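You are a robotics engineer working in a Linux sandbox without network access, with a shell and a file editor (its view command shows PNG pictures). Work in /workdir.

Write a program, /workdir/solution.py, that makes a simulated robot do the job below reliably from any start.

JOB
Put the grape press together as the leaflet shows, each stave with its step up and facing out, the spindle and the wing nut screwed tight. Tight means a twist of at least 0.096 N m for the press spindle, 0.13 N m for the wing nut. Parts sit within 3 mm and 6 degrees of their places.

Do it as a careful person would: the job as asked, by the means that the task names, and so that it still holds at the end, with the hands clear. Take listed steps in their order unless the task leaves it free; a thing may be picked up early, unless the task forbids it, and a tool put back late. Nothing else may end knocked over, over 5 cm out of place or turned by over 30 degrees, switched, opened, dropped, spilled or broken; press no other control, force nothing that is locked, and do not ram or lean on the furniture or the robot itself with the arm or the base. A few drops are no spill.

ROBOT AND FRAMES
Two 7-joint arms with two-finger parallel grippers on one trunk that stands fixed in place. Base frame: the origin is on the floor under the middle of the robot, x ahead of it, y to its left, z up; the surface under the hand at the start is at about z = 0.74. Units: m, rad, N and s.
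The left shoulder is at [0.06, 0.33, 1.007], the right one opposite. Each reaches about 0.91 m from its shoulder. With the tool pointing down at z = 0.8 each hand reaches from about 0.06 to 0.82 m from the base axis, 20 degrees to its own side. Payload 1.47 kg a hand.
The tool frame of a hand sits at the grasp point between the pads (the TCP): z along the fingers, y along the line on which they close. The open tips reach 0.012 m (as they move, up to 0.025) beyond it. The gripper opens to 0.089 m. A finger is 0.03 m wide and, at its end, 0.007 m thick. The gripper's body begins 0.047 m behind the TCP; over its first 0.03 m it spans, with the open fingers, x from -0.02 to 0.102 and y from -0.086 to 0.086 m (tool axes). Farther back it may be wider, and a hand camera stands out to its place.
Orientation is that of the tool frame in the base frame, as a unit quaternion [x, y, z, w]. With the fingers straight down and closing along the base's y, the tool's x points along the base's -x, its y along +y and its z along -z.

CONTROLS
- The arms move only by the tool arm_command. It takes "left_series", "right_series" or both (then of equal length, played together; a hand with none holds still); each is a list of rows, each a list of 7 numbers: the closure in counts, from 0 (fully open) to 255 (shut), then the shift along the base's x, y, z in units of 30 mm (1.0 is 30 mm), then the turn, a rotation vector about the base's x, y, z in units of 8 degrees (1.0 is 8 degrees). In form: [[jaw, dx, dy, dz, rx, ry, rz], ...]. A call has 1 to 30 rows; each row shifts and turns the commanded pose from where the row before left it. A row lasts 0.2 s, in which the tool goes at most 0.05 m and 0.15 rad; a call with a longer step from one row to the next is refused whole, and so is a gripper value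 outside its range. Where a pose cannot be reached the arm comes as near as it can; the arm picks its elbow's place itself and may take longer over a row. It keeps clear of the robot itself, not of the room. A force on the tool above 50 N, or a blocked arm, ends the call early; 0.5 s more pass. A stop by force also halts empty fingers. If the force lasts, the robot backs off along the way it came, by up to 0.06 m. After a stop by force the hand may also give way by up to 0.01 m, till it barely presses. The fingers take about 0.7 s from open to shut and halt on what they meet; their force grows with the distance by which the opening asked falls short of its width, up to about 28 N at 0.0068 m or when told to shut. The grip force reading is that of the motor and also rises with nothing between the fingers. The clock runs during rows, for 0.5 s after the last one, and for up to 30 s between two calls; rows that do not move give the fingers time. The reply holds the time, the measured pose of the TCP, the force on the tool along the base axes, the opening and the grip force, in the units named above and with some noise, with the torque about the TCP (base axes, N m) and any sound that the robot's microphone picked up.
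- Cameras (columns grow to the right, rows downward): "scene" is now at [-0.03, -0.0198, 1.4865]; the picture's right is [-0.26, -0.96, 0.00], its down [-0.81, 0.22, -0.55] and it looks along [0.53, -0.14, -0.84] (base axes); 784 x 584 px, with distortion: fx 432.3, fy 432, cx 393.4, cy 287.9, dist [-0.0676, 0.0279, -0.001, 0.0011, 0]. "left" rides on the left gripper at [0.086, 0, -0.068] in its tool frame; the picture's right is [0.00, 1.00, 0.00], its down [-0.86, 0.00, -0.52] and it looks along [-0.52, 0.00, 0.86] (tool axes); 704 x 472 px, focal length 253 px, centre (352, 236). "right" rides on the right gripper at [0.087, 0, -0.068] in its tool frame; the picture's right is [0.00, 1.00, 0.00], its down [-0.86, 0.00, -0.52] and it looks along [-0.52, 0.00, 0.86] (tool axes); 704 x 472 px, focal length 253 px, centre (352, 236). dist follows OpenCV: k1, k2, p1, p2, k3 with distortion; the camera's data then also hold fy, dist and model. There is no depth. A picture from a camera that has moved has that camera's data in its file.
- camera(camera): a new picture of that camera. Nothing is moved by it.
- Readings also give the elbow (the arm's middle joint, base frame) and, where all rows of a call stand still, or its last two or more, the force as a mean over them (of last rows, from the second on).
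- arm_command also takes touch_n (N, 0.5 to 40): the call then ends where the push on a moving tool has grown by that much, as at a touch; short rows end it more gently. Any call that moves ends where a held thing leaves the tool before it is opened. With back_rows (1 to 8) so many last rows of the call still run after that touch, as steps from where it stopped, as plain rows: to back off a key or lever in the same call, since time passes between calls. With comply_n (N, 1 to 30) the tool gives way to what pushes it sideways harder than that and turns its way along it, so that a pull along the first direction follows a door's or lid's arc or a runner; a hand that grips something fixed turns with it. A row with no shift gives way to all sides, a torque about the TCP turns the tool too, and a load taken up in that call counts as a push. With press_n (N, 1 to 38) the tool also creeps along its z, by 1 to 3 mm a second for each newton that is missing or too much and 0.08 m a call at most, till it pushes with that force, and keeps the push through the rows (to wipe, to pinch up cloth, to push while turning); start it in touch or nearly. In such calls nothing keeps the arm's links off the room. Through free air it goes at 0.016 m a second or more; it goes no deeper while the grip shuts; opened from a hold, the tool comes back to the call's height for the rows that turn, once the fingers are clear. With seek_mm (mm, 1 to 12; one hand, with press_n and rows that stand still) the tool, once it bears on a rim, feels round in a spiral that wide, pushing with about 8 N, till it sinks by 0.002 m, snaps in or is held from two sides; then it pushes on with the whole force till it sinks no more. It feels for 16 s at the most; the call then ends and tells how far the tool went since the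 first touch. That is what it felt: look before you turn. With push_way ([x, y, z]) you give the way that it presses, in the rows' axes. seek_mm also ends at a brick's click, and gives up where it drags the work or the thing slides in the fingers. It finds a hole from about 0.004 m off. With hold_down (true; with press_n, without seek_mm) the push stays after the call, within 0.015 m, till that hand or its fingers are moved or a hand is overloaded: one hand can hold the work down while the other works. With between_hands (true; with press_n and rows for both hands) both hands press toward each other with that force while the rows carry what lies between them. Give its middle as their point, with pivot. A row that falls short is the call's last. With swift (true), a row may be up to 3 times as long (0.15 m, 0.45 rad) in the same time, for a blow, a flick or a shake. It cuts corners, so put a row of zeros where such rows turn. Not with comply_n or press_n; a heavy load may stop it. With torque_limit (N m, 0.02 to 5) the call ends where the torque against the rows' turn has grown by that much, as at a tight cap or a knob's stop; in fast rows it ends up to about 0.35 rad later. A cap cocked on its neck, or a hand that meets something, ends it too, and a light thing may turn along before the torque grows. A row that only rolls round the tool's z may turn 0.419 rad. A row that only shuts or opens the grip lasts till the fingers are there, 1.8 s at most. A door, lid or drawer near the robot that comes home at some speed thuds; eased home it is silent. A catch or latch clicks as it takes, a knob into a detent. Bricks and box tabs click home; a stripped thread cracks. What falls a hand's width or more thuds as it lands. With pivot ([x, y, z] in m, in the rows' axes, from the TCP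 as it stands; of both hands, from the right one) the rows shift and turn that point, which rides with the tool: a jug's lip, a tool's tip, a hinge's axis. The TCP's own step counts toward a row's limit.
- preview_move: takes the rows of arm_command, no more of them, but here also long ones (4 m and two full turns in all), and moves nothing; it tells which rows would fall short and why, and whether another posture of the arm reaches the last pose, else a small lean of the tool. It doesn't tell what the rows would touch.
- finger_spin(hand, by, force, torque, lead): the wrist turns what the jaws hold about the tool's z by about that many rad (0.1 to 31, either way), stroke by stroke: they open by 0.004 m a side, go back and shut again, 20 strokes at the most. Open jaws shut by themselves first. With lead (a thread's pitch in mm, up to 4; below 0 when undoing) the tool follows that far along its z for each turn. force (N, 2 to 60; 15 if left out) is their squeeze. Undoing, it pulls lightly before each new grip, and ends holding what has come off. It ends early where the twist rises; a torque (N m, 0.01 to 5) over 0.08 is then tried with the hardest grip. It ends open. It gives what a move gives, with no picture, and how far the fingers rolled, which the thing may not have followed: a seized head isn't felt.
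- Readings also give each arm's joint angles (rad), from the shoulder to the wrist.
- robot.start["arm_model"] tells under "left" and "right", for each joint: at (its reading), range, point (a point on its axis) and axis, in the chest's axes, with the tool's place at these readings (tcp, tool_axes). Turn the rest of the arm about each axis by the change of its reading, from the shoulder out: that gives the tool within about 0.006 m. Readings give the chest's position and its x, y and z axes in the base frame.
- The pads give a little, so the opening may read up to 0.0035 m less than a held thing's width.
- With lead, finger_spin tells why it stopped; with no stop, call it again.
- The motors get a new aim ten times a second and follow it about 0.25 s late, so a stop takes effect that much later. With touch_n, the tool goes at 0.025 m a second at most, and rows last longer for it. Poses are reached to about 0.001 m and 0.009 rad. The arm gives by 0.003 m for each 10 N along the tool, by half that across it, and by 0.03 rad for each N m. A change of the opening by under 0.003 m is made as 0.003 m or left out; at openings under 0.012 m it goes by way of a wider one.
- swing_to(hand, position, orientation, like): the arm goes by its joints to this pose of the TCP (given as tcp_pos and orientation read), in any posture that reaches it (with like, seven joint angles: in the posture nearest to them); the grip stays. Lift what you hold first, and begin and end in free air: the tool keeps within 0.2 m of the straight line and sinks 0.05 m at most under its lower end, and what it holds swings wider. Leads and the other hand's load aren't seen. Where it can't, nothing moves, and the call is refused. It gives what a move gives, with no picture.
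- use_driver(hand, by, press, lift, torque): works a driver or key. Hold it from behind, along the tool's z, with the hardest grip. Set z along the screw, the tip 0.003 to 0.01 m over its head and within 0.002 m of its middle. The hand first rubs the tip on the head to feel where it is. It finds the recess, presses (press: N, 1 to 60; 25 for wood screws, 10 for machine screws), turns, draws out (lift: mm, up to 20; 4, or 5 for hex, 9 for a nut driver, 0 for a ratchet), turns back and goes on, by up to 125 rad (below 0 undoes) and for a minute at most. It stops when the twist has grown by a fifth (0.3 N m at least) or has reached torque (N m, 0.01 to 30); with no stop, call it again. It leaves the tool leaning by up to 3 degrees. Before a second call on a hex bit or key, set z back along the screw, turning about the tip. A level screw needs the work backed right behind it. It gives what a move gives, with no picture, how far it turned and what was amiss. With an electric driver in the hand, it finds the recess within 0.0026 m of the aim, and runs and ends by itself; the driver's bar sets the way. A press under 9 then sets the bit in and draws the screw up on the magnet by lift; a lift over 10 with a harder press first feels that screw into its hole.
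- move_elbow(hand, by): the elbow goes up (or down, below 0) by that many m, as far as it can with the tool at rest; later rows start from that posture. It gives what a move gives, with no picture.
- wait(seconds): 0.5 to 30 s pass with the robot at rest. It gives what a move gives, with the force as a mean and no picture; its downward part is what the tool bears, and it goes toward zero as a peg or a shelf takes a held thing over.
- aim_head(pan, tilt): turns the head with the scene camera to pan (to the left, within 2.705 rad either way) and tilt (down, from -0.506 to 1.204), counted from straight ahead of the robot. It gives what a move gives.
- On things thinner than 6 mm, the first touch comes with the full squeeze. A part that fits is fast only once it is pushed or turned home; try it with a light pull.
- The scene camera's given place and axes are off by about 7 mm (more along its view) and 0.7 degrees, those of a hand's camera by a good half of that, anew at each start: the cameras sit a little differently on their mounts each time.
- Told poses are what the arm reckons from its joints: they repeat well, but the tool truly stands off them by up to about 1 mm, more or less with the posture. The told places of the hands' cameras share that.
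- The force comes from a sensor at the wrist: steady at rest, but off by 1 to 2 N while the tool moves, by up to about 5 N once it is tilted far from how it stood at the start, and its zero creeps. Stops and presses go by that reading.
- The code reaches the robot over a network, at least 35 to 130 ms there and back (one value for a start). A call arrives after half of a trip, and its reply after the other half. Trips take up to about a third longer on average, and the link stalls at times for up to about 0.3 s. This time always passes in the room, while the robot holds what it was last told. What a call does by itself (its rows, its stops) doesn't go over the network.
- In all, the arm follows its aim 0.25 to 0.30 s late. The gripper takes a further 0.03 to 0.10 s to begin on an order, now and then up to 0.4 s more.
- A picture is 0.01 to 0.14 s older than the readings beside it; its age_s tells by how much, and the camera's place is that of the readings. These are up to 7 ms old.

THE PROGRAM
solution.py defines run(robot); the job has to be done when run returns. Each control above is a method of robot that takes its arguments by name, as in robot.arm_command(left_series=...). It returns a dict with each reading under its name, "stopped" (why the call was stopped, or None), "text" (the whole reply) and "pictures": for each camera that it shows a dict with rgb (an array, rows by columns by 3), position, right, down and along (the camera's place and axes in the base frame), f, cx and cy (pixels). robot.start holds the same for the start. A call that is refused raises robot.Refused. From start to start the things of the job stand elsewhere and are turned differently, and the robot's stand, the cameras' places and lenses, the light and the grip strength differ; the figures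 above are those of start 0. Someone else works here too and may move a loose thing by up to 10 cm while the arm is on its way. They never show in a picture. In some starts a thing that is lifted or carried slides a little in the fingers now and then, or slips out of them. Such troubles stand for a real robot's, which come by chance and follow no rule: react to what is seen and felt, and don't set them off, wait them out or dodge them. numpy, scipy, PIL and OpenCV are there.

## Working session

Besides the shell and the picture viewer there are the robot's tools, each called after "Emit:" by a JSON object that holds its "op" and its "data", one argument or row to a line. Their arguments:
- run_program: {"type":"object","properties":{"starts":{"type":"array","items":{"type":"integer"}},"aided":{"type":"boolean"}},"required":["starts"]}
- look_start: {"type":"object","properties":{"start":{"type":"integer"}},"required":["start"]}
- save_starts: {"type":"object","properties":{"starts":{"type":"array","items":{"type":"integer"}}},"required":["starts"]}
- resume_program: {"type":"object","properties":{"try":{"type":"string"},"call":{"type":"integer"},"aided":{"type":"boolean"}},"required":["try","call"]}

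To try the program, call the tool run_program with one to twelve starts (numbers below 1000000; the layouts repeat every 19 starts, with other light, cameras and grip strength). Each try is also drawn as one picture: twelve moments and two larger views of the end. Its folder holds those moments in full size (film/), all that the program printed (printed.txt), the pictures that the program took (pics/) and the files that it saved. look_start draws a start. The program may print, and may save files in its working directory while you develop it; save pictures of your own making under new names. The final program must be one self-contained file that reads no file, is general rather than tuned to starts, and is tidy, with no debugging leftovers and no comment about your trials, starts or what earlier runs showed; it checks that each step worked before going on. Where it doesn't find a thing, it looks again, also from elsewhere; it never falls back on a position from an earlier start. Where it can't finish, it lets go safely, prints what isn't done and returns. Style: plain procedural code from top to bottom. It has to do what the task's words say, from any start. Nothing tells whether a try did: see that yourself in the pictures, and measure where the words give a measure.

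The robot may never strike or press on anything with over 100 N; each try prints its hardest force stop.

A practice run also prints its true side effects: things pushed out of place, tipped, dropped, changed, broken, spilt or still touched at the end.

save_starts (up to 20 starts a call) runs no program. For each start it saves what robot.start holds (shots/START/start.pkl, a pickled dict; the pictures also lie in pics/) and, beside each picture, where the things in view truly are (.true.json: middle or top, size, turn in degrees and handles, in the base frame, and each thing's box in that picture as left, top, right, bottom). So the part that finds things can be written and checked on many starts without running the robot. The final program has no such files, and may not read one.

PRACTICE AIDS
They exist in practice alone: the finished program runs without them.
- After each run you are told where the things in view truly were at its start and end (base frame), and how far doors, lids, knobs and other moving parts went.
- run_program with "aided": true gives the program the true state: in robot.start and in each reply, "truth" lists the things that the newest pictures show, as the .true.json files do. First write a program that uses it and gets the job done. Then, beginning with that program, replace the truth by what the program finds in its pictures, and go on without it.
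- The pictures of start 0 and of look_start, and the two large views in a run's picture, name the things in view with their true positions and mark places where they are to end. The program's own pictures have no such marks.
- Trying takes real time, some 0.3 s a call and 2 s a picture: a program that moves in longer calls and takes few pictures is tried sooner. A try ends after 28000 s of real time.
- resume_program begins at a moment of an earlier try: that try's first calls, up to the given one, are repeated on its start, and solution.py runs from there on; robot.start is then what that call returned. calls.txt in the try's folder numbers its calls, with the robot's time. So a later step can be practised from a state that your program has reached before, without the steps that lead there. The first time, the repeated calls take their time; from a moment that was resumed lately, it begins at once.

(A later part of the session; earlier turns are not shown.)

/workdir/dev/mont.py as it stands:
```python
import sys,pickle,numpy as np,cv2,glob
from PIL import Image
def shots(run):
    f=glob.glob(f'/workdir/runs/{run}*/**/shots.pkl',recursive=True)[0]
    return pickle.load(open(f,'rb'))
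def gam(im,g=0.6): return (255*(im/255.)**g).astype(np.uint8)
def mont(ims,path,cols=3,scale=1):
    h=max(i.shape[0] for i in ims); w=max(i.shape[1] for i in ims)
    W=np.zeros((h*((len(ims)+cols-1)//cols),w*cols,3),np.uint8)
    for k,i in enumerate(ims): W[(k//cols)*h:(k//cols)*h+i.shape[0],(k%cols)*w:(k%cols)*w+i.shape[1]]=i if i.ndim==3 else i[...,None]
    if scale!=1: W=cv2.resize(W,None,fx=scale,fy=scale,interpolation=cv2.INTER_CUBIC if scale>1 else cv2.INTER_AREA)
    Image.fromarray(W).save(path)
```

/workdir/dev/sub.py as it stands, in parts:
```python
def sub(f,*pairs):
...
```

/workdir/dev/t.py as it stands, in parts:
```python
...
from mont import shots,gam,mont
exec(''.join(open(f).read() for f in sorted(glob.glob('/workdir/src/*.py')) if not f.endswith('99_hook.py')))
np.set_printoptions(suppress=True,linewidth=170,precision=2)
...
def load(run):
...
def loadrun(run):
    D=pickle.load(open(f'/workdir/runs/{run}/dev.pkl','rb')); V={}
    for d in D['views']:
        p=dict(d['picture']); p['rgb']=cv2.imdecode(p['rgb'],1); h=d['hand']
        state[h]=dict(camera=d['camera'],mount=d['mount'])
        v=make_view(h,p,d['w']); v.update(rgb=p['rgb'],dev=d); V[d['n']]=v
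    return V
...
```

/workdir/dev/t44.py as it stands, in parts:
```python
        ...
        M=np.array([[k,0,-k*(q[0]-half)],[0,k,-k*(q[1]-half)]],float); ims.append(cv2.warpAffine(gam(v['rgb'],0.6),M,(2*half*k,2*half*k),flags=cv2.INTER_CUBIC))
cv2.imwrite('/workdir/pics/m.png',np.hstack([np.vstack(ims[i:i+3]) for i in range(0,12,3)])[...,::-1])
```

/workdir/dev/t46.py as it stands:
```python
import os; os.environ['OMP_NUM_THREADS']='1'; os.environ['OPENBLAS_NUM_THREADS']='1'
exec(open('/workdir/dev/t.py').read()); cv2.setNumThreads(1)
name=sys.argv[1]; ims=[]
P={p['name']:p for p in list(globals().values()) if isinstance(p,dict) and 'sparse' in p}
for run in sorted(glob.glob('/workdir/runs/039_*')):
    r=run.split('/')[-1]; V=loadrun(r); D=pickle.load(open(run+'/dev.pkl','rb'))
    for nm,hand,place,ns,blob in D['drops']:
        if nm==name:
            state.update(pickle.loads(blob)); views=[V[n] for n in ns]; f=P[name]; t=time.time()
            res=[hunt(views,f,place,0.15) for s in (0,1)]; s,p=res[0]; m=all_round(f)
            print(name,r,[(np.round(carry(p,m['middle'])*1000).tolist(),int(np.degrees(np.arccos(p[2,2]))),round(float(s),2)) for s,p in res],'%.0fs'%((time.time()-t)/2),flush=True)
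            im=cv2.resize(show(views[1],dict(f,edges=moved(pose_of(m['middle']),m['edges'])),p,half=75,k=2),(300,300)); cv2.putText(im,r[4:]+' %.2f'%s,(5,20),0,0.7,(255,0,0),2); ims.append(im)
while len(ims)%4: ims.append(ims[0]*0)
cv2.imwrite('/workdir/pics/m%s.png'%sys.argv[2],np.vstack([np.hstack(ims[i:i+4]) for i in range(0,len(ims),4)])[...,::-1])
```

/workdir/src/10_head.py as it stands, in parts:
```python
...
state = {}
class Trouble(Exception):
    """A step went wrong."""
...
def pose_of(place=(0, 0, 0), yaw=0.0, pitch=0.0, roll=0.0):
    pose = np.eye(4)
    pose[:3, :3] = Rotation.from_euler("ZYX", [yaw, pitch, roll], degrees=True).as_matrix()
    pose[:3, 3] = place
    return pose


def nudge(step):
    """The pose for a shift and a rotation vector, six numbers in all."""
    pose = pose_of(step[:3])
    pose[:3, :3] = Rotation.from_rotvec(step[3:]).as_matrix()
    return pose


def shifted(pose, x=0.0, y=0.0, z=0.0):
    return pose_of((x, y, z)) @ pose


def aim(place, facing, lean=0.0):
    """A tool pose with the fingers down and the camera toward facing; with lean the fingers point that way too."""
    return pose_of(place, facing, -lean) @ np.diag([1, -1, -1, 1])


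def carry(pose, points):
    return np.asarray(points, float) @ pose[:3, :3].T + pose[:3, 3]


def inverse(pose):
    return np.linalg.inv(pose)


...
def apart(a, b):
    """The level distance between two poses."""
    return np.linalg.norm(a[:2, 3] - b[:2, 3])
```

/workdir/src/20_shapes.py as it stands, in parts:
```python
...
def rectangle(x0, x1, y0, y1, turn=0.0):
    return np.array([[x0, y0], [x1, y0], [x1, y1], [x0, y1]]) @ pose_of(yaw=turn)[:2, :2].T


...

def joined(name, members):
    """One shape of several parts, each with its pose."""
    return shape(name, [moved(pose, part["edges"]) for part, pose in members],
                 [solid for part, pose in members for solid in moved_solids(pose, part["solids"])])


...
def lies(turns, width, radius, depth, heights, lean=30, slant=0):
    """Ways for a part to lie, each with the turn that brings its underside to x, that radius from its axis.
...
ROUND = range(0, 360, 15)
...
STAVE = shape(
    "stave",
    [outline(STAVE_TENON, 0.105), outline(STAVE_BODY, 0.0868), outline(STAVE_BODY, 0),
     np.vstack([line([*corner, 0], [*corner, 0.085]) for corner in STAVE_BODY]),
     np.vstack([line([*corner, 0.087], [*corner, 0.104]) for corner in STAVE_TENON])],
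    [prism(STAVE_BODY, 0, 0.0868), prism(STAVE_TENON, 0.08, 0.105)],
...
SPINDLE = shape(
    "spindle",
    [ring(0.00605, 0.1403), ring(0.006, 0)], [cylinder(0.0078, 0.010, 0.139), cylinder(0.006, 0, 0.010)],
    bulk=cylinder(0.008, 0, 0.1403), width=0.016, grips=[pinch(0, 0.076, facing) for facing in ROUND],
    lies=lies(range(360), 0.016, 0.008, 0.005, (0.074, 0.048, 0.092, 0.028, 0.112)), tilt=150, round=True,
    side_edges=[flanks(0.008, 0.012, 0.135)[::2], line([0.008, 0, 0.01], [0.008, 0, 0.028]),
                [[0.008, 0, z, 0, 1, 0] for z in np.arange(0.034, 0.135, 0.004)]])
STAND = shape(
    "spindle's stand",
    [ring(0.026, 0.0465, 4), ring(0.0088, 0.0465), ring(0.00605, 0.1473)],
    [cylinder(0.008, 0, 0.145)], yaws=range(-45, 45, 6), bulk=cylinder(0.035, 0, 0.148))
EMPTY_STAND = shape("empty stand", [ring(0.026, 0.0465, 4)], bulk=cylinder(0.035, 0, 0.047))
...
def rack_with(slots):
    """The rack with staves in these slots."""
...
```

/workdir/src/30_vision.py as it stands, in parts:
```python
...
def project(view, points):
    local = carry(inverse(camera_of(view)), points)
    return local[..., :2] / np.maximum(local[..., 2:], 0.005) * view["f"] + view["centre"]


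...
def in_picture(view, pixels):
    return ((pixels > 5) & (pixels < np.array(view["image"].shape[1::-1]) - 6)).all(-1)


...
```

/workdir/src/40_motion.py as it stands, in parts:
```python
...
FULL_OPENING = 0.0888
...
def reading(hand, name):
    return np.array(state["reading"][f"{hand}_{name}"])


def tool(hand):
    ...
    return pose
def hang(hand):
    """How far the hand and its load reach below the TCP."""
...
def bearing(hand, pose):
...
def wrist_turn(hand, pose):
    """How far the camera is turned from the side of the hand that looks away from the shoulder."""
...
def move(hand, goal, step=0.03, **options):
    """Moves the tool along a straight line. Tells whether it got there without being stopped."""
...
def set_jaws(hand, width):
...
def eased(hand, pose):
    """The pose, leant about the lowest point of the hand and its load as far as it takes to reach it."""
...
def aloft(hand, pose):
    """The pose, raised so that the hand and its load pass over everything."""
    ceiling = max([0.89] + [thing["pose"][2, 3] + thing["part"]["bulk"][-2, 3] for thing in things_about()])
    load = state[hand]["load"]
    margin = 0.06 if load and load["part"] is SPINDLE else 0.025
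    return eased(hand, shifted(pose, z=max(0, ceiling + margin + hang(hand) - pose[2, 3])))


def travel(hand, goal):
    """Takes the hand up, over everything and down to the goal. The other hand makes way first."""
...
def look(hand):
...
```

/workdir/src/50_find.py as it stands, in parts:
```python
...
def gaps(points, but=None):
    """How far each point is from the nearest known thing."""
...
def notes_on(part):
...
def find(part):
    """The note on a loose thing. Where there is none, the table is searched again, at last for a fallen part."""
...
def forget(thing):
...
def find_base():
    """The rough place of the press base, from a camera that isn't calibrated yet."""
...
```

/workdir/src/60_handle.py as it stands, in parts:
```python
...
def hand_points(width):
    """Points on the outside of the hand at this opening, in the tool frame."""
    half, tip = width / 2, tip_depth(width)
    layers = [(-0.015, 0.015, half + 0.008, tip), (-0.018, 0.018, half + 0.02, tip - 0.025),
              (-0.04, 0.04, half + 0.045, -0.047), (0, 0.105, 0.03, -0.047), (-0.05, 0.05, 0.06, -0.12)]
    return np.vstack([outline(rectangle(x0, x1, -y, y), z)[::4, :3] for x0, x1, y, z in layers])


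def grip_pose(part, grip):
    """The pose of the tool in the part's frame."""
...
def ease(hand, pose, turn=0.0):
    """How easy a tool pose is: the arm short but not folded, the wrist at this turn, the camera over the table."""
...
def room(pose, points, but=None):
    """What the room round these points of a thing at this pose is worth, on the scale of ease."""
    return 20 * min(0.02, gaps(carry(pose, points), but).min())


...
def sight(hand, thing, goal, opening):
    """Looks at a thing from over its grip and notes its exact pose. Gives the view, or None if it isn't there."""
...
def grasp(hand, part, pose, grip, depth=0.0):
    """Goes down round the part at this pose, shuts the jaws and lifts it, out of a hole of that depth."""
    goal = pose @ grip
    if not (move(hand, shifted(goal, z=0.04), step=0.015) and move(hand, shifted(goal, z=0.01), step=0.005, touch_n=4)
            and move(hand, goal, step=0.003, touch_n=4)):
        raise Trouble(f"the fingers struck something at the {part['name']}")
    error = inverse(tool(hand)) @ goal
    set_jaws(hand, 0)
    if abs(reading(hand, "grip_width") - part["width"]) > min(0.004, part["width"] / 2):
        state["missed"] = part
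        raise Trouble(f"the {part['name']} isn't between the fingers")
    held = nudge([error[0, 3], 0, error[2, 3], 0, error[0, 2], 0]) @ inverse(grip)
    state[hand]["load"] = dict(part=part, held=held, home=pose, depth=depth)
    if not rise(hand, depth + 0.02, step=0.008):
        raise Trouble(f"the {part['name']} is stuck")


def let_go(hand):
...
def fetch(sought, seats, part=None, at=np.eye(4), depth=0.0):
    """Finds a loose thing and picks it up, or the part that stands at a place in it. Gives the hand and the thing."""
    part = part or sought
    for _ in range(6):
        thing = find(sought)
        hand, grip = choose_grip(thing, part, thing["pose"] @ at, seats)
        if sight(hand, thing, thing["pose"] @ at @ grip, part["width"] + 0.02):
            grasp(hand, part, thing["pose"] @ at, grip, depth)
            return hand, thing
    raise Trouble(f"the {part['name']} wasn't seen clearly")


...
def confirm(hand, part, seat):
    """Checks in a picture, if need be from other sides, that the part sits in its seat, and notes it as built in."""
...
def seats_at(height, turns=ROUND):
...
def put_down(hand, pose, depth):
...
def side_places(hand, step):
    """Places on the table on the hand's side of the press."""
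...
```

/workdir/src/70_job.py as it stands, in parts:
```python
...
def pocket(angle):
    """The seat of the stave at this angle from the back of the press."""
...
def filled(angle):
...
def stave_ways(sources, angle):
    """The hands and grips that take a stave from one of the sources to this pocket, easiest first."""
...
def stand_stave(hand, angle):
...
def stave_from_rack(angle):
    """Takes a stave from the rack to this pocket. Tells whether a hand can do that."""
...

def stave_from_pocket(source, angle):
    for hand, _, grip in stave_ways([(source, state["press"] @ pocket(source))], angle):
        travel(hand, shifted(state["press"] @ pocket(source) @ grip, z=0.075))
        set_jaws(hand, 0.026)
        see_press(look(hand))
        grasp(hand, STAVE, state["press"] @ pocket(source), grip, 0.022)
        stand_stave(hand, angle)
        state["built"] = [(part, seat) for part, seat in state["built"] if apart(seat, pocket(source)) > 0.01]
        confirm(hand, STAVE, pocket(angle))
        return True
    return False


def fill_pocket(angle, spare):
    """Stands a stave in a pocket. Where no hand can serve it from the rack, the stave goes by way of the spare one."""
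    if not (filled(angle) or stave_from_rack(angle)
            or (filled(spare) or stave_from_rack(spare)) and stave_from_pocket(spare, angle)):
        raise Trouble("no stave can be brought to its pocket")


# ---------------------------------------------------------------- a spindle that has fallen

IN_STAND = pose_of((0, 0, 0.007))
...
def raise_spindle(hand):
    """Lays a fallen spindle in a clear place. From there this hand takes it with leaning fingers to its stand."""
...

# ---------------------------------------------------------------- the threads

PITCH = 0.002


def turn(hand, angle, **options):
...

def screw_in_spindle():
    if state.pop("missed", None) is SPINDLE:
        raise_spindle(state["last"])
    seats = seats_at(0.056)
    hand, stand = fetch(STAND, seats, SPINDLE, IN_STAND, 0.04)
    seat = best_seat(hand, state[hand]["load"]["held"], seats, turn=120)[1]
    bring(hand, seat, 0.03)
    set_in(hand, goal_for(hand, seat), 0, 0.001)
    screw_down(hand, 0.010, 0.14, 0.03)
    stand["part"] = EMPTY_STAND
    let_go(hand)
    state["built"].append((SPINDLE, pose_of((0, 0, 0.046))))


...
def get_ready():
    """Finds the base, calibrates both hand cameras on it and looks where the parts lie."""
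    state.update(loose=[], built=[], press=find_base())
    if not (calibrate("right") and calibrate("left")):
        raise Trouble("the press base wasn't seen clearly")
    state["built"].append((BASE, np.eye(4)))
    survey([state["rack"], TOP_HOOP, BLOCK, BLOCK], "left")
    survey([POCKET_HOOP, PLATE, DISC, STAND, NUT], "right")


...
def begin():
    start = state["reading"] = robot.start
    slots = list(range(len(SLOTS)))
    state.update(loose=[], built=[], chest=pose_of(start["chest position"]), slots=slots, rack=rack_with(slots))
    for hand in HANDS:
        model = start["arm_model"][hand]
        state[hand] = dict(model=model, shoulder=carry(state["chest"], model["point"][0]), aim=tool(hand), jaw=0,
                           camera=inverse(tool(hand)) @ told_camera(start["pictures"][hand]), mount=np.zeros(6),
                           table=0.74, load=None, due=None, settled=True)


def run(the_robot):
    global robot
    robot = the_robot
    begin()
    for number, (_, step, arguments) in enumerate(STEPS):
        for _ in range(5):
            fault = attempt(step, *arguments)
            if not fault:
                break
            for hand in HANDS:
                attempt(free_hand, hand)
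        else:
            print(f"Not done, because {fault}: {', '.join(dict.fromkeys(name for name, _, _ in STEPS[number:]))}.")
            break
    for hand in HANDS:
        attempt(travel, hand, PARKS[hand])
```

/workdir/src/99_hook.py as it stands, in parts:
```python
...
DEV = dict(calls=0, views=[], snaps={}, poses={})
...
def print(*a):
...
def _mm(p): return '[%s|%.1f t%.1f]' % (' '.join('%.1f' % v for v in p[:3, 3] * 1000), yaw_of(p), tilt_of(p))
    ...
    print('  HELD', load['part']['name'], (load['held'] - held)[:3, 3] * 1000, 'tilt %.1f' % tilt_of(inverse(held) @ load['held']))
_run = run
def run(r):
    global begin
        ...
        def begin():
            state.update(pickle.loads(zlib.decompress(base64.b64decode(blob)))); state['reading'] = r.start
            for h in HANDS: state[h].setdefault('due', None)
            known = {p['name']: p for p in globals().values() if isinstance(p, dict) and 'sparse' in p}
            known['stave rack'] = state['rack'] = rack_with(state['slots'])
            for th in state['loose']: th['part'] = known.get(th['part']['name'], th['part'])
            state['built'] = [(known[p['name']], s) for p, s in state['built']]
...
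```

```bash
cd /workdir && cat >> src/65_fallen.py <<'EOF'


def views_round(place):
    """Three views of a place from above, by the hand on that side."""
    hand, views = "left" if place[1, 3] > state["press"][1, 3] else "right", []
    place = pose_of((min(place[0, 3], state["press"][0, 3] + 0.06), place[1, 3], 0.74))
    for turn in (-110, 0, 110):
        travel(hand, aloft(hand, aim(place[:3, 3], bearing(hand, place) + turn)))
        set_jaws(hand, FULL_OPENING)
        views.append(look(hand))
    return views


def find_fallen(part):
    """The pose of a part, however it lies. The search begins where a part was last lost."""
    places = [shifted(state["press"], x, y) for x in (-0.12, 0.06) for y in (-0.42, -0.2, 0, 0.2, 0.42)]
    sightings = [(0.35, None)]
    for place in [state["lost"], *sorted(places, key=lambda other: apart(other, state["lost"]))]:
        score, pose = hunt(views_round(place), part, place, 0.15)
        if score > 0.25:
            middle = pose @ pose_of((0, 0, height_of(part) / 2))
            sightings.append(hunt(views_round(middle), part, middle, 0.04))
            if sightings[-1][0] > 0.48:
                break
    pose = max(sightings, key=lambda sighting: sighting[0])[1]
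    if pose is None:
        raise Trouble(f"the {part['name']} wasn't found")
    return pose


def clear_spot(hand, part, rest, grips):
    """The best pose for the part to rest so on the table, with room to hold it by each of these grips."""
    points = np.vstack([part["sparse"][:, :3], *(carry(grip, hand_points(part["width"] + 0.02)) for grip in grips)])
    return max((pose_of(place, turn) @ rest for place in side_places(hand, 0.04) for turn in ROUND),
               key=lambda spot: sum(ease(hand, spot @ grip) for grip in grips) + room(spot, points))


def set_aside(part, pose):
    """Stands a fallen part in a clear place. If its place doesn't allow that grip, lays it where one does."""
    if pose[2, 2] > 0.7:
        ways = [(0, np.eye(4), [grip_pose(part, grip)]) for grip in part["grips"]]
    else:
        lie = min(part["lies"], key=lambda lie: (pose @ lie["turn"])[2, 0])
        part, pose = dict(part, width=lie["width"]), pose @ lie["turn"]
        raising, *others = (grip_pose(part, grip) for grip in lie["grips"])
        standing = pose_of((0, 0, lie["radius"] * np.sin(np.radians(lie["slant"]))), pitch=lie["slant"])
        lying = pose_of((-height_of(part) / 2, 0, lie["radius"]), pitch=90)
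        ways = [(0.3, standing, [raising])] + [(0, lying, [grip, raising]) for grip in others]
    opening = min(FULL_OPENING, part["width"] + 0.014)
    worth, hand, rest, grips = max(
        ((gain + ease(hand, pose @ grips[0]) + room(pose @ grips[0], hand_points(opening)), hand, rest, grips)
         for hand in HANDS for gain, rest, grips in ways), key=lambda choice: choice[0])
    if worth == -np.inf:
        raise Trouble(f"the {part['name']} lies out of reach")
    spot = clear_spot(hand, part, rest, grips)
    travel(hand, shifted(pose @ grips[0], z=0.1))
    set_jaws(hand, opening)
    grasp(hand, dict(part, berth=0.06), pose, grips[0])
    put_down(hand, spot, 0)
    let_go(hand)
    state["lost"] = spot @ pose_of((0, 0, height_of(part) / 2))


def recover(part):
    """Finds a part that has fallen, handles it till it stands on the table, and notes it there."""
    for _ in range(4):
        pose = find_fallen(part)
        if pose[2, 2] > 0.997 and pose[2, 3] < 0.744:
            state["loose"].append(dict(part=part, pose=pose))
            return
        set_aside(part, pose)
EOF
python3 - <<'EOF'
exec(open('/workdir/dev/sub.py').read())
sub('20_shapes.py',
 ('def joined(name', 'def height_of(part):\n    return part["bulk"][-2, 3]\n\n\ndef joined(name'),
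 ("tilt=150, round=True,\n    side_edges", "tilt=150, round=True,\n    berth=0.06, side_edges"),
)
sub('40_motion.py',
 ('thing["pose"][2, 3] + thing["part"]["bulk"][-2, 3]', 'thing["pose"][2, 3] + height_of(thing["part"])'),
 ('''    margin = 0.06 if load and load["part"] is SPINDLE else 0.025
    return eased(hand, shifted(pose, z=max(0, ceiling + margin + hang(hand) - pose[2, 3])))''',
  '''    berth = load["part"].get("berth", 0.025) if load else 0.025
    return eased(hand, shifted(pose, z=max(0, ceiling + berth + hang(hand) - pose[2, 3])))'''),
)
sub('60_handle.py',
 ("(-0.04, 0.04, half + 0.045, -0.047), (0, 0.105, 0.03, -0.047), (-0.05, 0.05, 0.06, -0.12)]",
  "(-0.04, 0.04, half + 0.045, -0.047), (0, 0.105, 0.03, -0.047), (-0.05, 0.05, 0.06, -0.12),\n              (-0.06, 0.06, 0.06, -0.22)]"),
 ('''    return 20 * min(0.02, gaps(carry(pose, points), but).min())''',
  '''    points = carry(pose, points)
    return 20 * min(0.02, gaps(points, but).min()) - (points[:, 2].min() < 0.739)'''),
 (('    goal = pose @ grip\n    if not (move(hand, shifted(goal, z=0.04)', '    held = nudge([error'),
  '''    goal = pose @ grip
    free = (move(hand, shifted(goal, z=0.04), step=0.015) and move(hand, shifted(goal, z=0.01), step=0.005, touch_n=4)
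            and move(hand, goal, step=0.003, touch_n=4))
    error = inverse(tool(hand)) @ goal
    if free:
        set_jaws(hand, 0)
    if abs(reading(hand, "grip_width") - part["width"]) > min(0.004, part["width"] / 2):
        state["missed"].append(part["name"])
        raise Trouble(f"the fingers missed the {part['name']}")
'''),
 ('''    part = part or sought
    for _ in range(6):''', '''    part = part or sought
    if state["missed"].count(sought["name"]) >= 2:
        state["missed"].clear()
        for thing in notes_on(sought)[:1]:
            forget(thing)
        recover(sought)
    for _ in range(6):'''),
)
sub('70_job.py',
 (('# ---------------------------------------------------------------- a spindle that has fallen', '# ---------------------------------------------------------------- the threads'), ''),
 ('PITCH = 0.002\n', 'PITCH = 0.002\nIN_STAND = pose_of((0, 0, 0.007))\n'),
 ('''    if state.pop("missed", None) is SPINDLE:
        raise_spindle(state["last"])
    seats = seats_at(0.056)
    hand, stand = fetch(STAND, seats, SPINDLE, IN_STAND, 0.04)
''', '''    if state["missed"].count(SPINDLE["name"]) >= 2:
        empty_stand()
    seats = seats_at(0.056)
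    hand, _ = fetch(SPINDLE, seats) if notes_on(EMPTY_STAND) else fetch(STAND, seats, SPINDLE, IN_STAND, 0.04)
'''),
 ('''    stand["part"] = EMPTY_STAND
    let_go(hand)''', '''    empty_stand()
    let_go(hand)'''),
 ('def screw_in_spindle():', '''def empty_stand():
    for thing in notes_on(STAND):
        thing["part"] = EMPTY_STAND
    for thing in notes_on(SPINDLE):
        forget(thing)


def screw_in_spindle():'''),
 ('def stave_from_pocket(source', '''def stray_stave(angle):
    """Takes a stave that has gone astray to this pocket. Tells whether a hand can do that."""
    stave = find(STAVE)
    for hand, _, grip in stave_ways([(None, stave["pose"])], angle):
        if not sight(hand, stave, stave["pose"] @ grip, 0.026):
            raise Trouble("the stave isn't where it was")
        forget(stave)
        grasp(hand, STAVE, stave["pose"], grip)
        stand_stave(hand, angle)
        confirm(hand, STAVE, pocket(angle))
        return True
    return False


def stave_from_pocket(source'''),
 ('''    if not (filled(angle) or stave_from_rack(angle)
            or (filled(spare) or stave_from_rack(spare)) and stave_from_pocket(spare, angle)):''',
  '''    supply = stave_from_rack if state["slots"] else stray_stave
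    if not (filled(angle) or supply(angle) or (filled(spare) or supply(spare)) and stave_from_pocket(spare, angle)):'''),
 ('state.update(loose=[], built=[], press=find_base())', 'state.update(loose=[], built=[], press=find_base())\n    state["lost"] = state["press"]'),
 ('state.update(loose=[], built=[], chest=pose_of(start["chest position"]), slots=slots, rack=rack_with(slots))',
  'state.update(loose=[], built=[], missed=[], slots=slots, rack=rack_with(slots))\n    state["chest"] = pose_of(start["chest position"])'),
 ('for _ in range(5):\n            fault', 'for _ in range(8):\n            fault'),
)
sub('99_hook.py',
 ("            for h in HANDS: state[h].setdefault('due', None)\n", "            for h in HANDS: state[h].setdefault('due', None)\n            state.setdefault('lost', tool(state['last'])); state['missed'] = state['missed'] if isinstance(state.get('missed'), list) else []\n"),
 ("_run = run\n", """_hunt = hunt
def hunt(views, part, centre, span):
    s, p = _hunt(views, part, centre, span)
    print('## hunt v%d %s %s %.2f z%.2f' % (views[-1]['n'], part['name'], _mm(p), s, p[2, 2]))
    DEV.setdefault('hunts', []).append((part['name'], [v['n'] for v in views], centre, span, s, p, pickle.dumps({k: v for k, v in state.items() if k != 'reading'})))
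    return s, p
_clear_spot = clear_spot
def clear_spot(hand, part, rest, grips):
    p = _clear_spot(hand, part, rest, grips); print('## spot', hand, _mm(p), 'tool', _mm(p @ grips[0]), 'wt %.0f' % wrist_turn(hand, p @ grips[0]))
    return p
_run = run
"""))
EOF
awk 'length>120 {print FILENAME": "FNR}' src/[1-8]*.py
(python3 dev/t46.py "wing nut" 1 > /tmp/a1 2>&1; python3 dev/t46.py spindle 2 > /tmp/a2 2>&1 ) & (python3 dev/t46.py stave 3 > /tmp/a3 2>&1 ; python3 dev/t46.py block 4 > /tmp/a4 2>&1 ; python3 dev/t46.py "top hoop" 5 > /tmp/a5 2>&1) ; wait; cat /tmp/a[1-5]
```

```text
wing nut 039_start1 [([339.0, -203.0, 755.0], 2, 0.67), ([339.0, -203.0, 755.0], 1, 0.67)] 6s
wing nut 039_start10 [([441.0, 93.0, 755.0], 0, 0.75), ([441.0, 93.0, 755.0], 0, 0.75)] 6s
wing nut 039_start11 [([271.0, -78.0, 755.0], 1, 0.74), ([271.0, -78.0, 755.0], 1, 0.74)] 7s
wing nut 039_start13 [([356.0, -48.0, 757.0], 106, 0.59), ([356.0, -47.0, 757.0], 106, 0.59)] 6s
wing nut 039_start4 [([281.0, -60.0, 754.0], 2, 0.76), ([281.0, -60.0, 754.0], 1, 0.76)] 6s
wing nut 039_start6 [([422.0, -16.0, 758.0], 109, 0.49), ([422.0, -16.0, 758.0], 109, 0.49)] 6s
wing nut 039_start8 [([339.0, 19.0, 758.0], 107, 0.57), ([339.0, 19.0, 758.0], 107, 0.57)] 5s
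spindle 039_start1 [([539.0, -338.0, 748.0], 89, 0.44), ([539.0, -338.0, 748.0], 88, 0.44)] 5s
spindle 039_start10 [([656.0, -215.0, 748.0], 91, 0.49), ([656.0, -215.0, 748.0], 91, 0.49)] 5s
spindle 039_start11 [([569.0, -243.0, 749.0], 91, 0.56), ([569.0, -243.0, 749.0], 91, 0.56)] 5s
spindle 039_start13 [([621.0, -225.0, 749.0], 89, 0.58), ([621.0, -225.0, 749.0], 89, 0.58)] 5s
spindle 039_start4 [([495.0, -409.0, 748.0], 89, 0.57), ([496.0, -409.0, 748.0], 89, 0.57)] 5s
spindle 039_start5 [([504.0, -379.0, 748.0], 90, 0.56), ([503.0, -379.0, 748.0], 90, 0.56)] 5s
spindle 039_start6 [([474.0, -224.0, 748.0], 91, 0.55), ([474.0, -224.0, 748.0], 91, 0.55)] 5s
spindle 039_start8 [([549.0, -228.0, 749.0], 90, 0.57), ([549.0, -228.0, 749.0], 91, 0.57)] 5s
stave 039_start1 [([413.0, 115.0, 754.0], 96, 0.36), ([411.0, 113.0, 754.0], 94, 0.36)] 4s
stave 039_start10 [([590.0, 102.0, 747.0], 90, 0.75), ([590.0, 102.0, 747.0], 89, 0.75)] 5s
stave 039_start11 [([468.0, 236.0, 752.0], 90, 0.34), ([535.0, 228.0, 814.0], 6, 0.34)] 5s
stave 039_start13 [([573.0, 140.0, 816.0], 9, 0.36), ([696.0, -107.0, 793.0], 39, 0.37)] 6s
stave 039_start4 [([544.0, 86.0, 774.0], 103, 0.4), ([543.0, 86.0, 774.0], 103, 0.4)] 6s
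stave 039_start5 [([548.0, -62.0, 776.0], 144, 0.38), ([659.0, -151.0, 779.0], 66, 0.37)] 5s
stave 039_start6 [([645.0, 69.0, 747.0], 88, 0.72), ([645.0, 69.0, 749.0], 93, 0.68)] 5s
stave 039_start8 [([513.0, 283.0, 749.0], 89, 0.7), ([513.0, 283.0, 748.0], 89, 0.7)] 5s
block 039_start10 [([466.0, 130.0, 766.0], 89, 0.63), ([466.0, 130.0, 766.0], 89, 0.63)] 5s
block 039_start11 [([429.0, 320.0, 754.0], 1, 0.78), ([429.0, 320.0, 754.0], 1, 0.78)] 5s
block 039_start13 [([649.0, 142.0, 755.0], 4, 0.79), ([649.0, 142.0, 755.0], 4, 0.79)] 5s
block 039_start4 [([331.0, 369.0, 755.0], 0, 0.75), ([331.0, 369.0, 755.0], 0, 0.75)] 5s
block 039_start5 [([478.0, 58.0, 755.0], 2, 0.77), ([478.0, 58.0, 755.0], 2, 0.77)] 5s
block 039_start6 [([487.0, 211.0, 760.0], 13, 0.64), ([487.0, 211.0, 760.0], 13, 0.64)] 5s
block 039_start8 [([346.0, 419.0, 766.0], 90, 0.66), ([346.0, 419.0, 766.0], 90, 0.66)] 5s
top hoop 039_start1 [([330.0, 69.0, 751.0], 0, 0.82), ([330.0, 69.0, 751.0], 0, 0.82)] 5s
top hoop 039_start10 [([425.0, 229.0, 751.0], 0, 0.82), ([425.0, 229.0, 751.0], 0, 0.82)] 5s
top hoop 039_start11 [([388.0, 182.0, 751.0], 0, 0.8), ([388.0, 182.0, 751.0], 0, 0.8)] 5s
top hoop 039_start13 [([386.0, 118.0, 752.0], 0, 0.72), ([386.0, 118.0, 752.0], 0, 0.72)] 6s
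top hoop 039_start4 [([408.0, 46.0, 752.0], 0, 0.7), ([408.0, 46.0, 752.0], 0, 0.7)] 6s
top hoop 039_start5 [([417.0, 42.0, 780.0], 22, 0.72), ([417.0, 42.0, 781.0], 22, 0.72)] 6s
top hoop 039_start6 [([447.0, 198.0, 751.0], 0, 0.79), ([447.0, 198.0, 751.0], 0, 0.79)] 5s
top hoop 039_start8 [([396.0, 167.0, 752.0], 0, 0.74), ([396.0, 167.0, 752.0], 0, 0.74)] 5s
```

```bash
cd /workdir && cat > dev/t47.py <<'EOF'
exec(open('/workdir/dev/t.py').read())
ims=[]
for r in ['039_start%d'%k for k in (1,11,13,4,5,6)]:
    V=loadrun(r); D=pickle.load(open('runs/'+r+'/dev.pkl','rb'))
    for nm,hand,place,ns,blob in D['drops']:
        if nm=='stave':
            im=gam(V[ns[1]]['rgb'],0.6).copy(); cv2.putText(im,r,(5,20),0,0.7,(255,0,0),2); ims.append(im)
cv2.imwrite('pics/m.png',np.vstack([np.hstack(ims[i:i+2]) for i in range(0,6,2)])[...,::-1])
EOF
python3 dev/t47.py
```

```text
(no output)
```

View /workdir/pics/m.png

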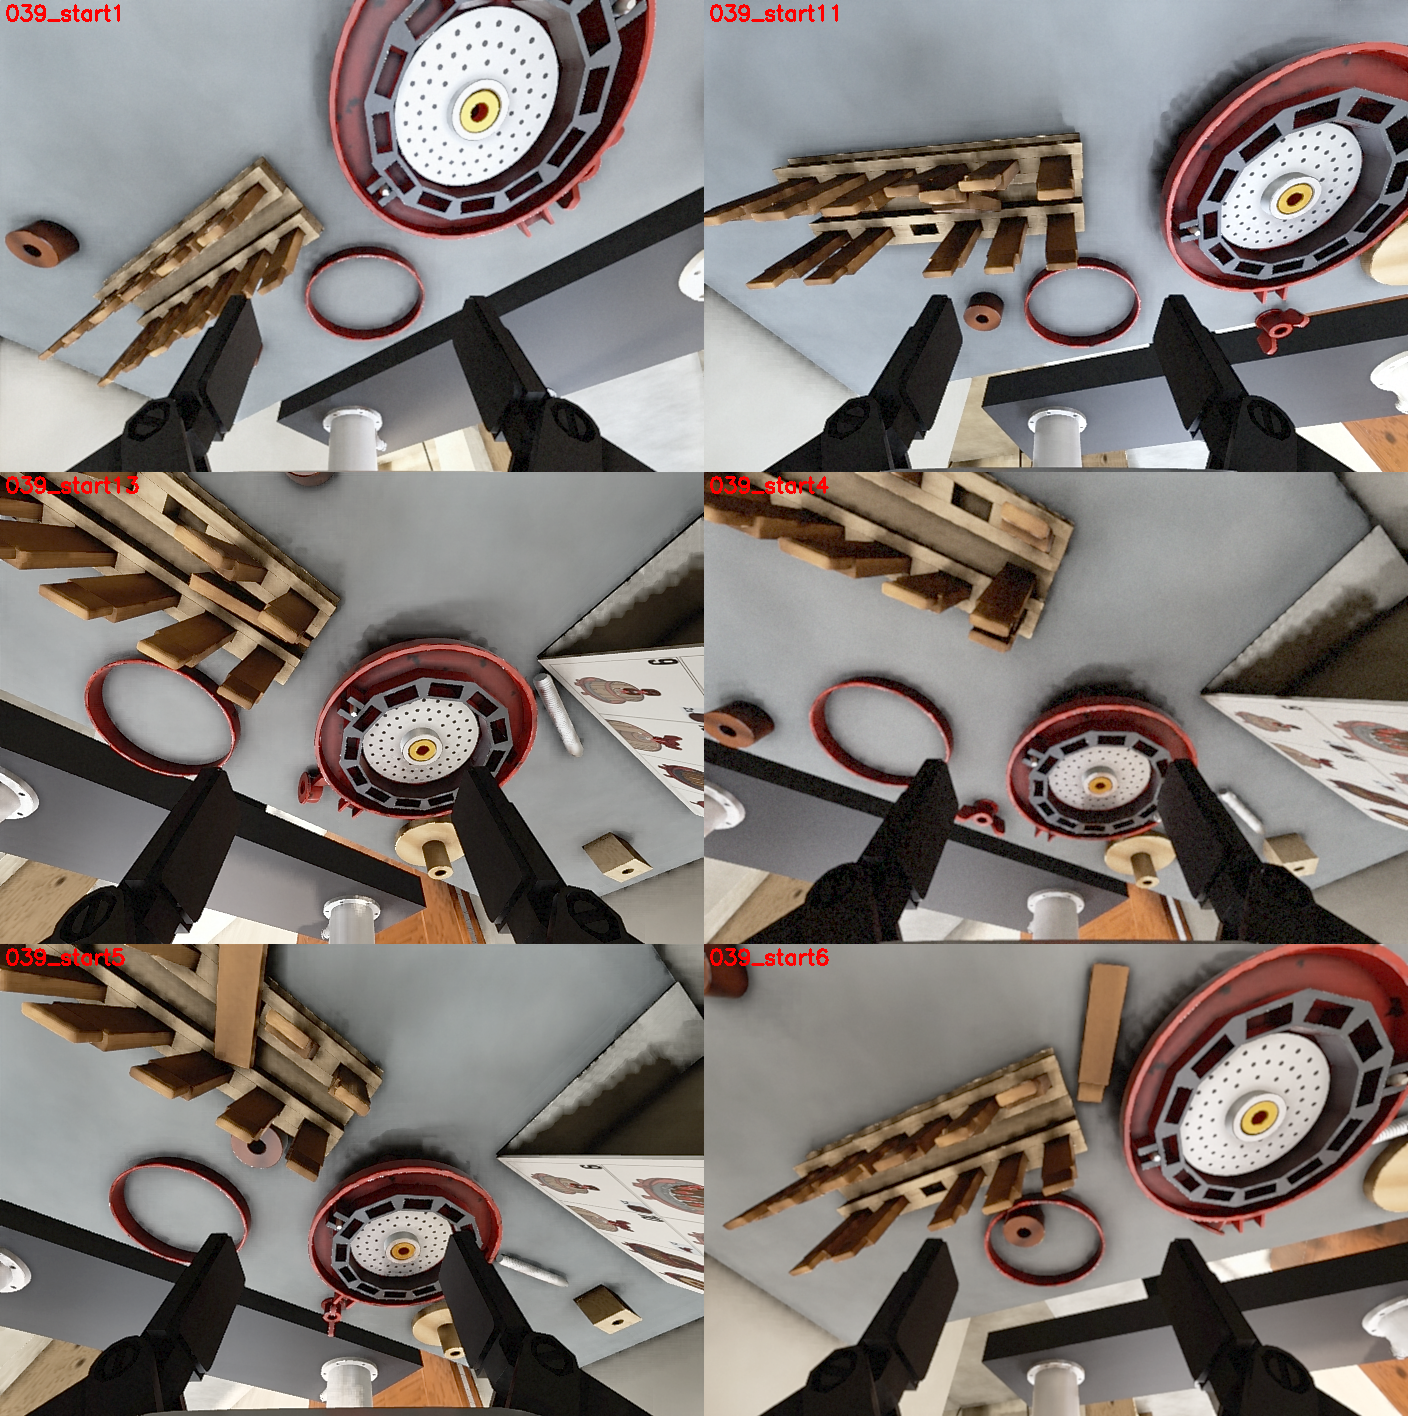

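```bash
cd /workdir && cat > dev/t48.py <<'EOF'
exec(open('/workdir/dev/t.py').read())
ims=[]
for r in ['039_start%d'%k for k in (1,11,13,4,5,6,8,10)]:
    V=loadrun(r); D=pickle.load(open('runs/'+r+'/dev.pkl','rb')); nm,hand,place,ns,blob=D['drops'][0]; state.update(pickle.loads(blob))
    P=state['press'][:3,3]; print(r,(P*1000).round(),[(t['part']['name'][:6],((t['pose'][:2,3]-P[:2])*1000).round().tolist()) for t in state['loose']])
    xs=np.arange(0.32,-0.3,-0.002); ys=np.arange(0.6,-0.6,-0.002); G=np.stack(np.meshgrid(xs,ys,[0],indexing='ij'),-1)[:,:,0]+P
    acc=[]
    for v in V.values():
        if v['n']>75: continue
        px=project(v,G).astype(np.float32); im=cv2.remap(gam(v['rgb'],0.6),px,None,cv2.INTER_LINEAR).astype(float); im[~in_picture(v,px)|(px[...,1]>290)]=np.nan; acc.append(im)
    im=np.nan_to_num(np.nanmedian(acc,0)).astype(np.uint8).copy()
    for s in (1,-1): cv2.rectangle(im,(int((0.6-s*0.17)/0.002),int((0.32-0.04)/0.002)),(int((0.6-s*0.33)/0.002),int((0.32+0.12)/0.002)),(0,255,0),1)
    ims.append(im)
cv2.imwrite('pics/m.png',np.vstack([np.hstack(ims[i:i+2]) for i in range(0,8,2)])[...,::-1])
EOF
python3 dev/t48.py 2>/dev/null
```

```text
039_start1 [ 461. -140.  741.] [('stave ', [54.0, 325.0]), ('top ho', [-127.0, 212.0]), ('block', [-133.0, 484.0]), ('block', [191.0, 442.0]), ('pressi', [-154.0, -240.0]), ('spindl', [-1.0, -440.0])]
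```

View /workdir/pics/m.png

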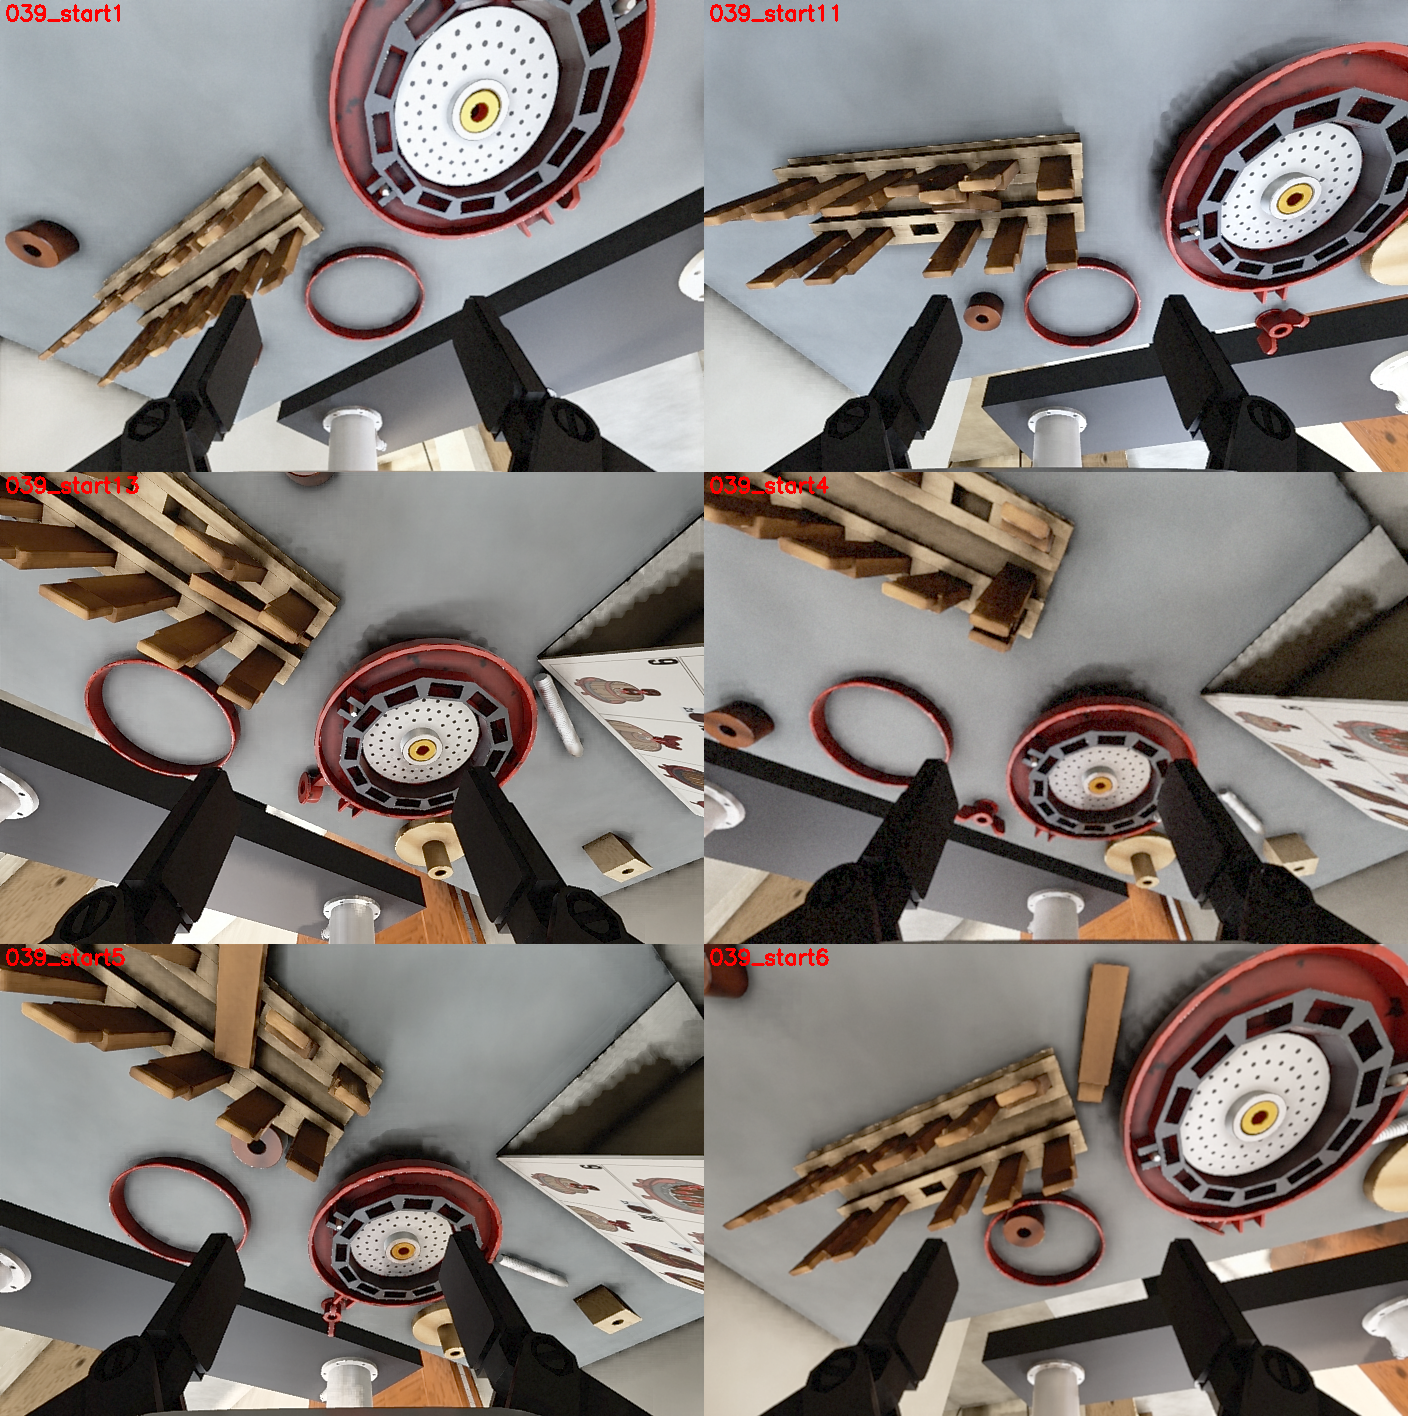

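```bash
cd /workdir && sed -i 's/px=project(v,G)/px=project(v,G.reshape(-1,3)).reshape(*G.shape[:2],2)/' dev/t48.py; sed -i "s/im=cv2.remap(gam(v\['rgb'\],0.6),px,None,/im=cv2.remap(gam(v['rgb'],0.6),px[...,0].copy(),px[...,1].copy(),/" dev/t48.py; python3 -W ignore dev/t48.py 2>&1 | tail -12; free -m
```

```text
039_start1 [ 461. -140.  741.] [('stave ', [54.0, 325.0]), ('top ho', [-127.0, 212.0]), ('block', [-133.0, 484.0]), ('block', [191.0, 442.0]), ('pressi', [-154.0, -240.0]), ('spindl', [-1.0, -440.0])]
Traceback (most recent call last):
  File "/workdir/dev/t48.py", line 9, in <module>
    if v['n']>75: continue
       ~^^^^^
KeyError: 'n'
               total        used        free      shared  buff/cache   available
Mem:            3984         438        3235          13         556        3546
Swap:              0           0           0
```

```bash
cd /workdir && sed -i "s/if v\['n'\]>75/if v['dev']['n']>75/" dev/t48.py; python3 -W ignore dev/t48.py 2>&1 | tail -12
```

```text
039_start1 [ 461. -140.  741.] [('stave ', [54.0, 325.0]), ('top ho', [-127.0, 212.0]), ('block', [-133.0, 484.0]), ('block', [191.0, 442.0]), ('pressi', [-154.0, -240.0]), ('spindl', [-1.0, -440.0])]
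039_start11 [512. -40. 740.] [('stave ', [87.0, 325.0]), ('top ho', [-121.0, 226.0]), ('block', [-74.0, 362.0]), ('block', [-159.0, 493.0]), ('pressi', [-146.0, -201.0]), ('spindl', [69.0, -460.0])]
039_start13 [512. -91. 740.] [('stave ', [13.0, 303.0]), ('top ho', [-169.0, 240.0]), ('block', [160.0, 364.0]), ('block', [-132.0, 469.0]), ('pressi', [-159.0, -195.0]), ('spindl', [9.0, -449.0])]
039_start4 [ 462. -141.  740.] [('top ho', [-111.0, 248.0]), ('block', [-77.0, 526.0]), ('block', [-179.0, 402.0]), ('stave ', [125.0, 313.0]), ('pressi', [-144.0, -208.0]), ('spindl', [8.0, -411.0])]
039_start5 [ 462. -141.  740.] [('stave ', [96.0, 281.0]), ('top ho', [-137.0, 238.0]), ('block', [-23.0, 399.0]), ('block', [103.0, 523.0]), ('pressi', [-141.0, -234.0]), ('empty ', [56.0, -401.0])]
039_start6 [561. -39. 741.] [('stave ', [53.0, 293.0]), ('top ho', [-116.0, 238.0]), ('block', [-141.0, 392.0]), ('block', [259.0, 375.0]), ('pressi', [-156.0, -221.0]), ('spindl', [-45.0, -451.0])]
039_start8 [511. -40. 740.] [('top ho', [-163.0, 255.0]), ('block', [-175.0, 458.0]), ('block', [-52.0, 431.0]), ('stave ', [121.0, 314.0]), ('pressi', [-154.0, -201.0]), ('spindl', [64.0, -413.0])]
039_start10 [563. -40. 740.] [('stave ', [44.0, 348.0]), ('top ho', [-136.0, 275.0]), ('block', [-147.0, 425.0]), ('block', [183.0, 114.0]), ('pressi', [-167.0, -249.0]), ('spindl', [-37.0, -437.0])]
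```

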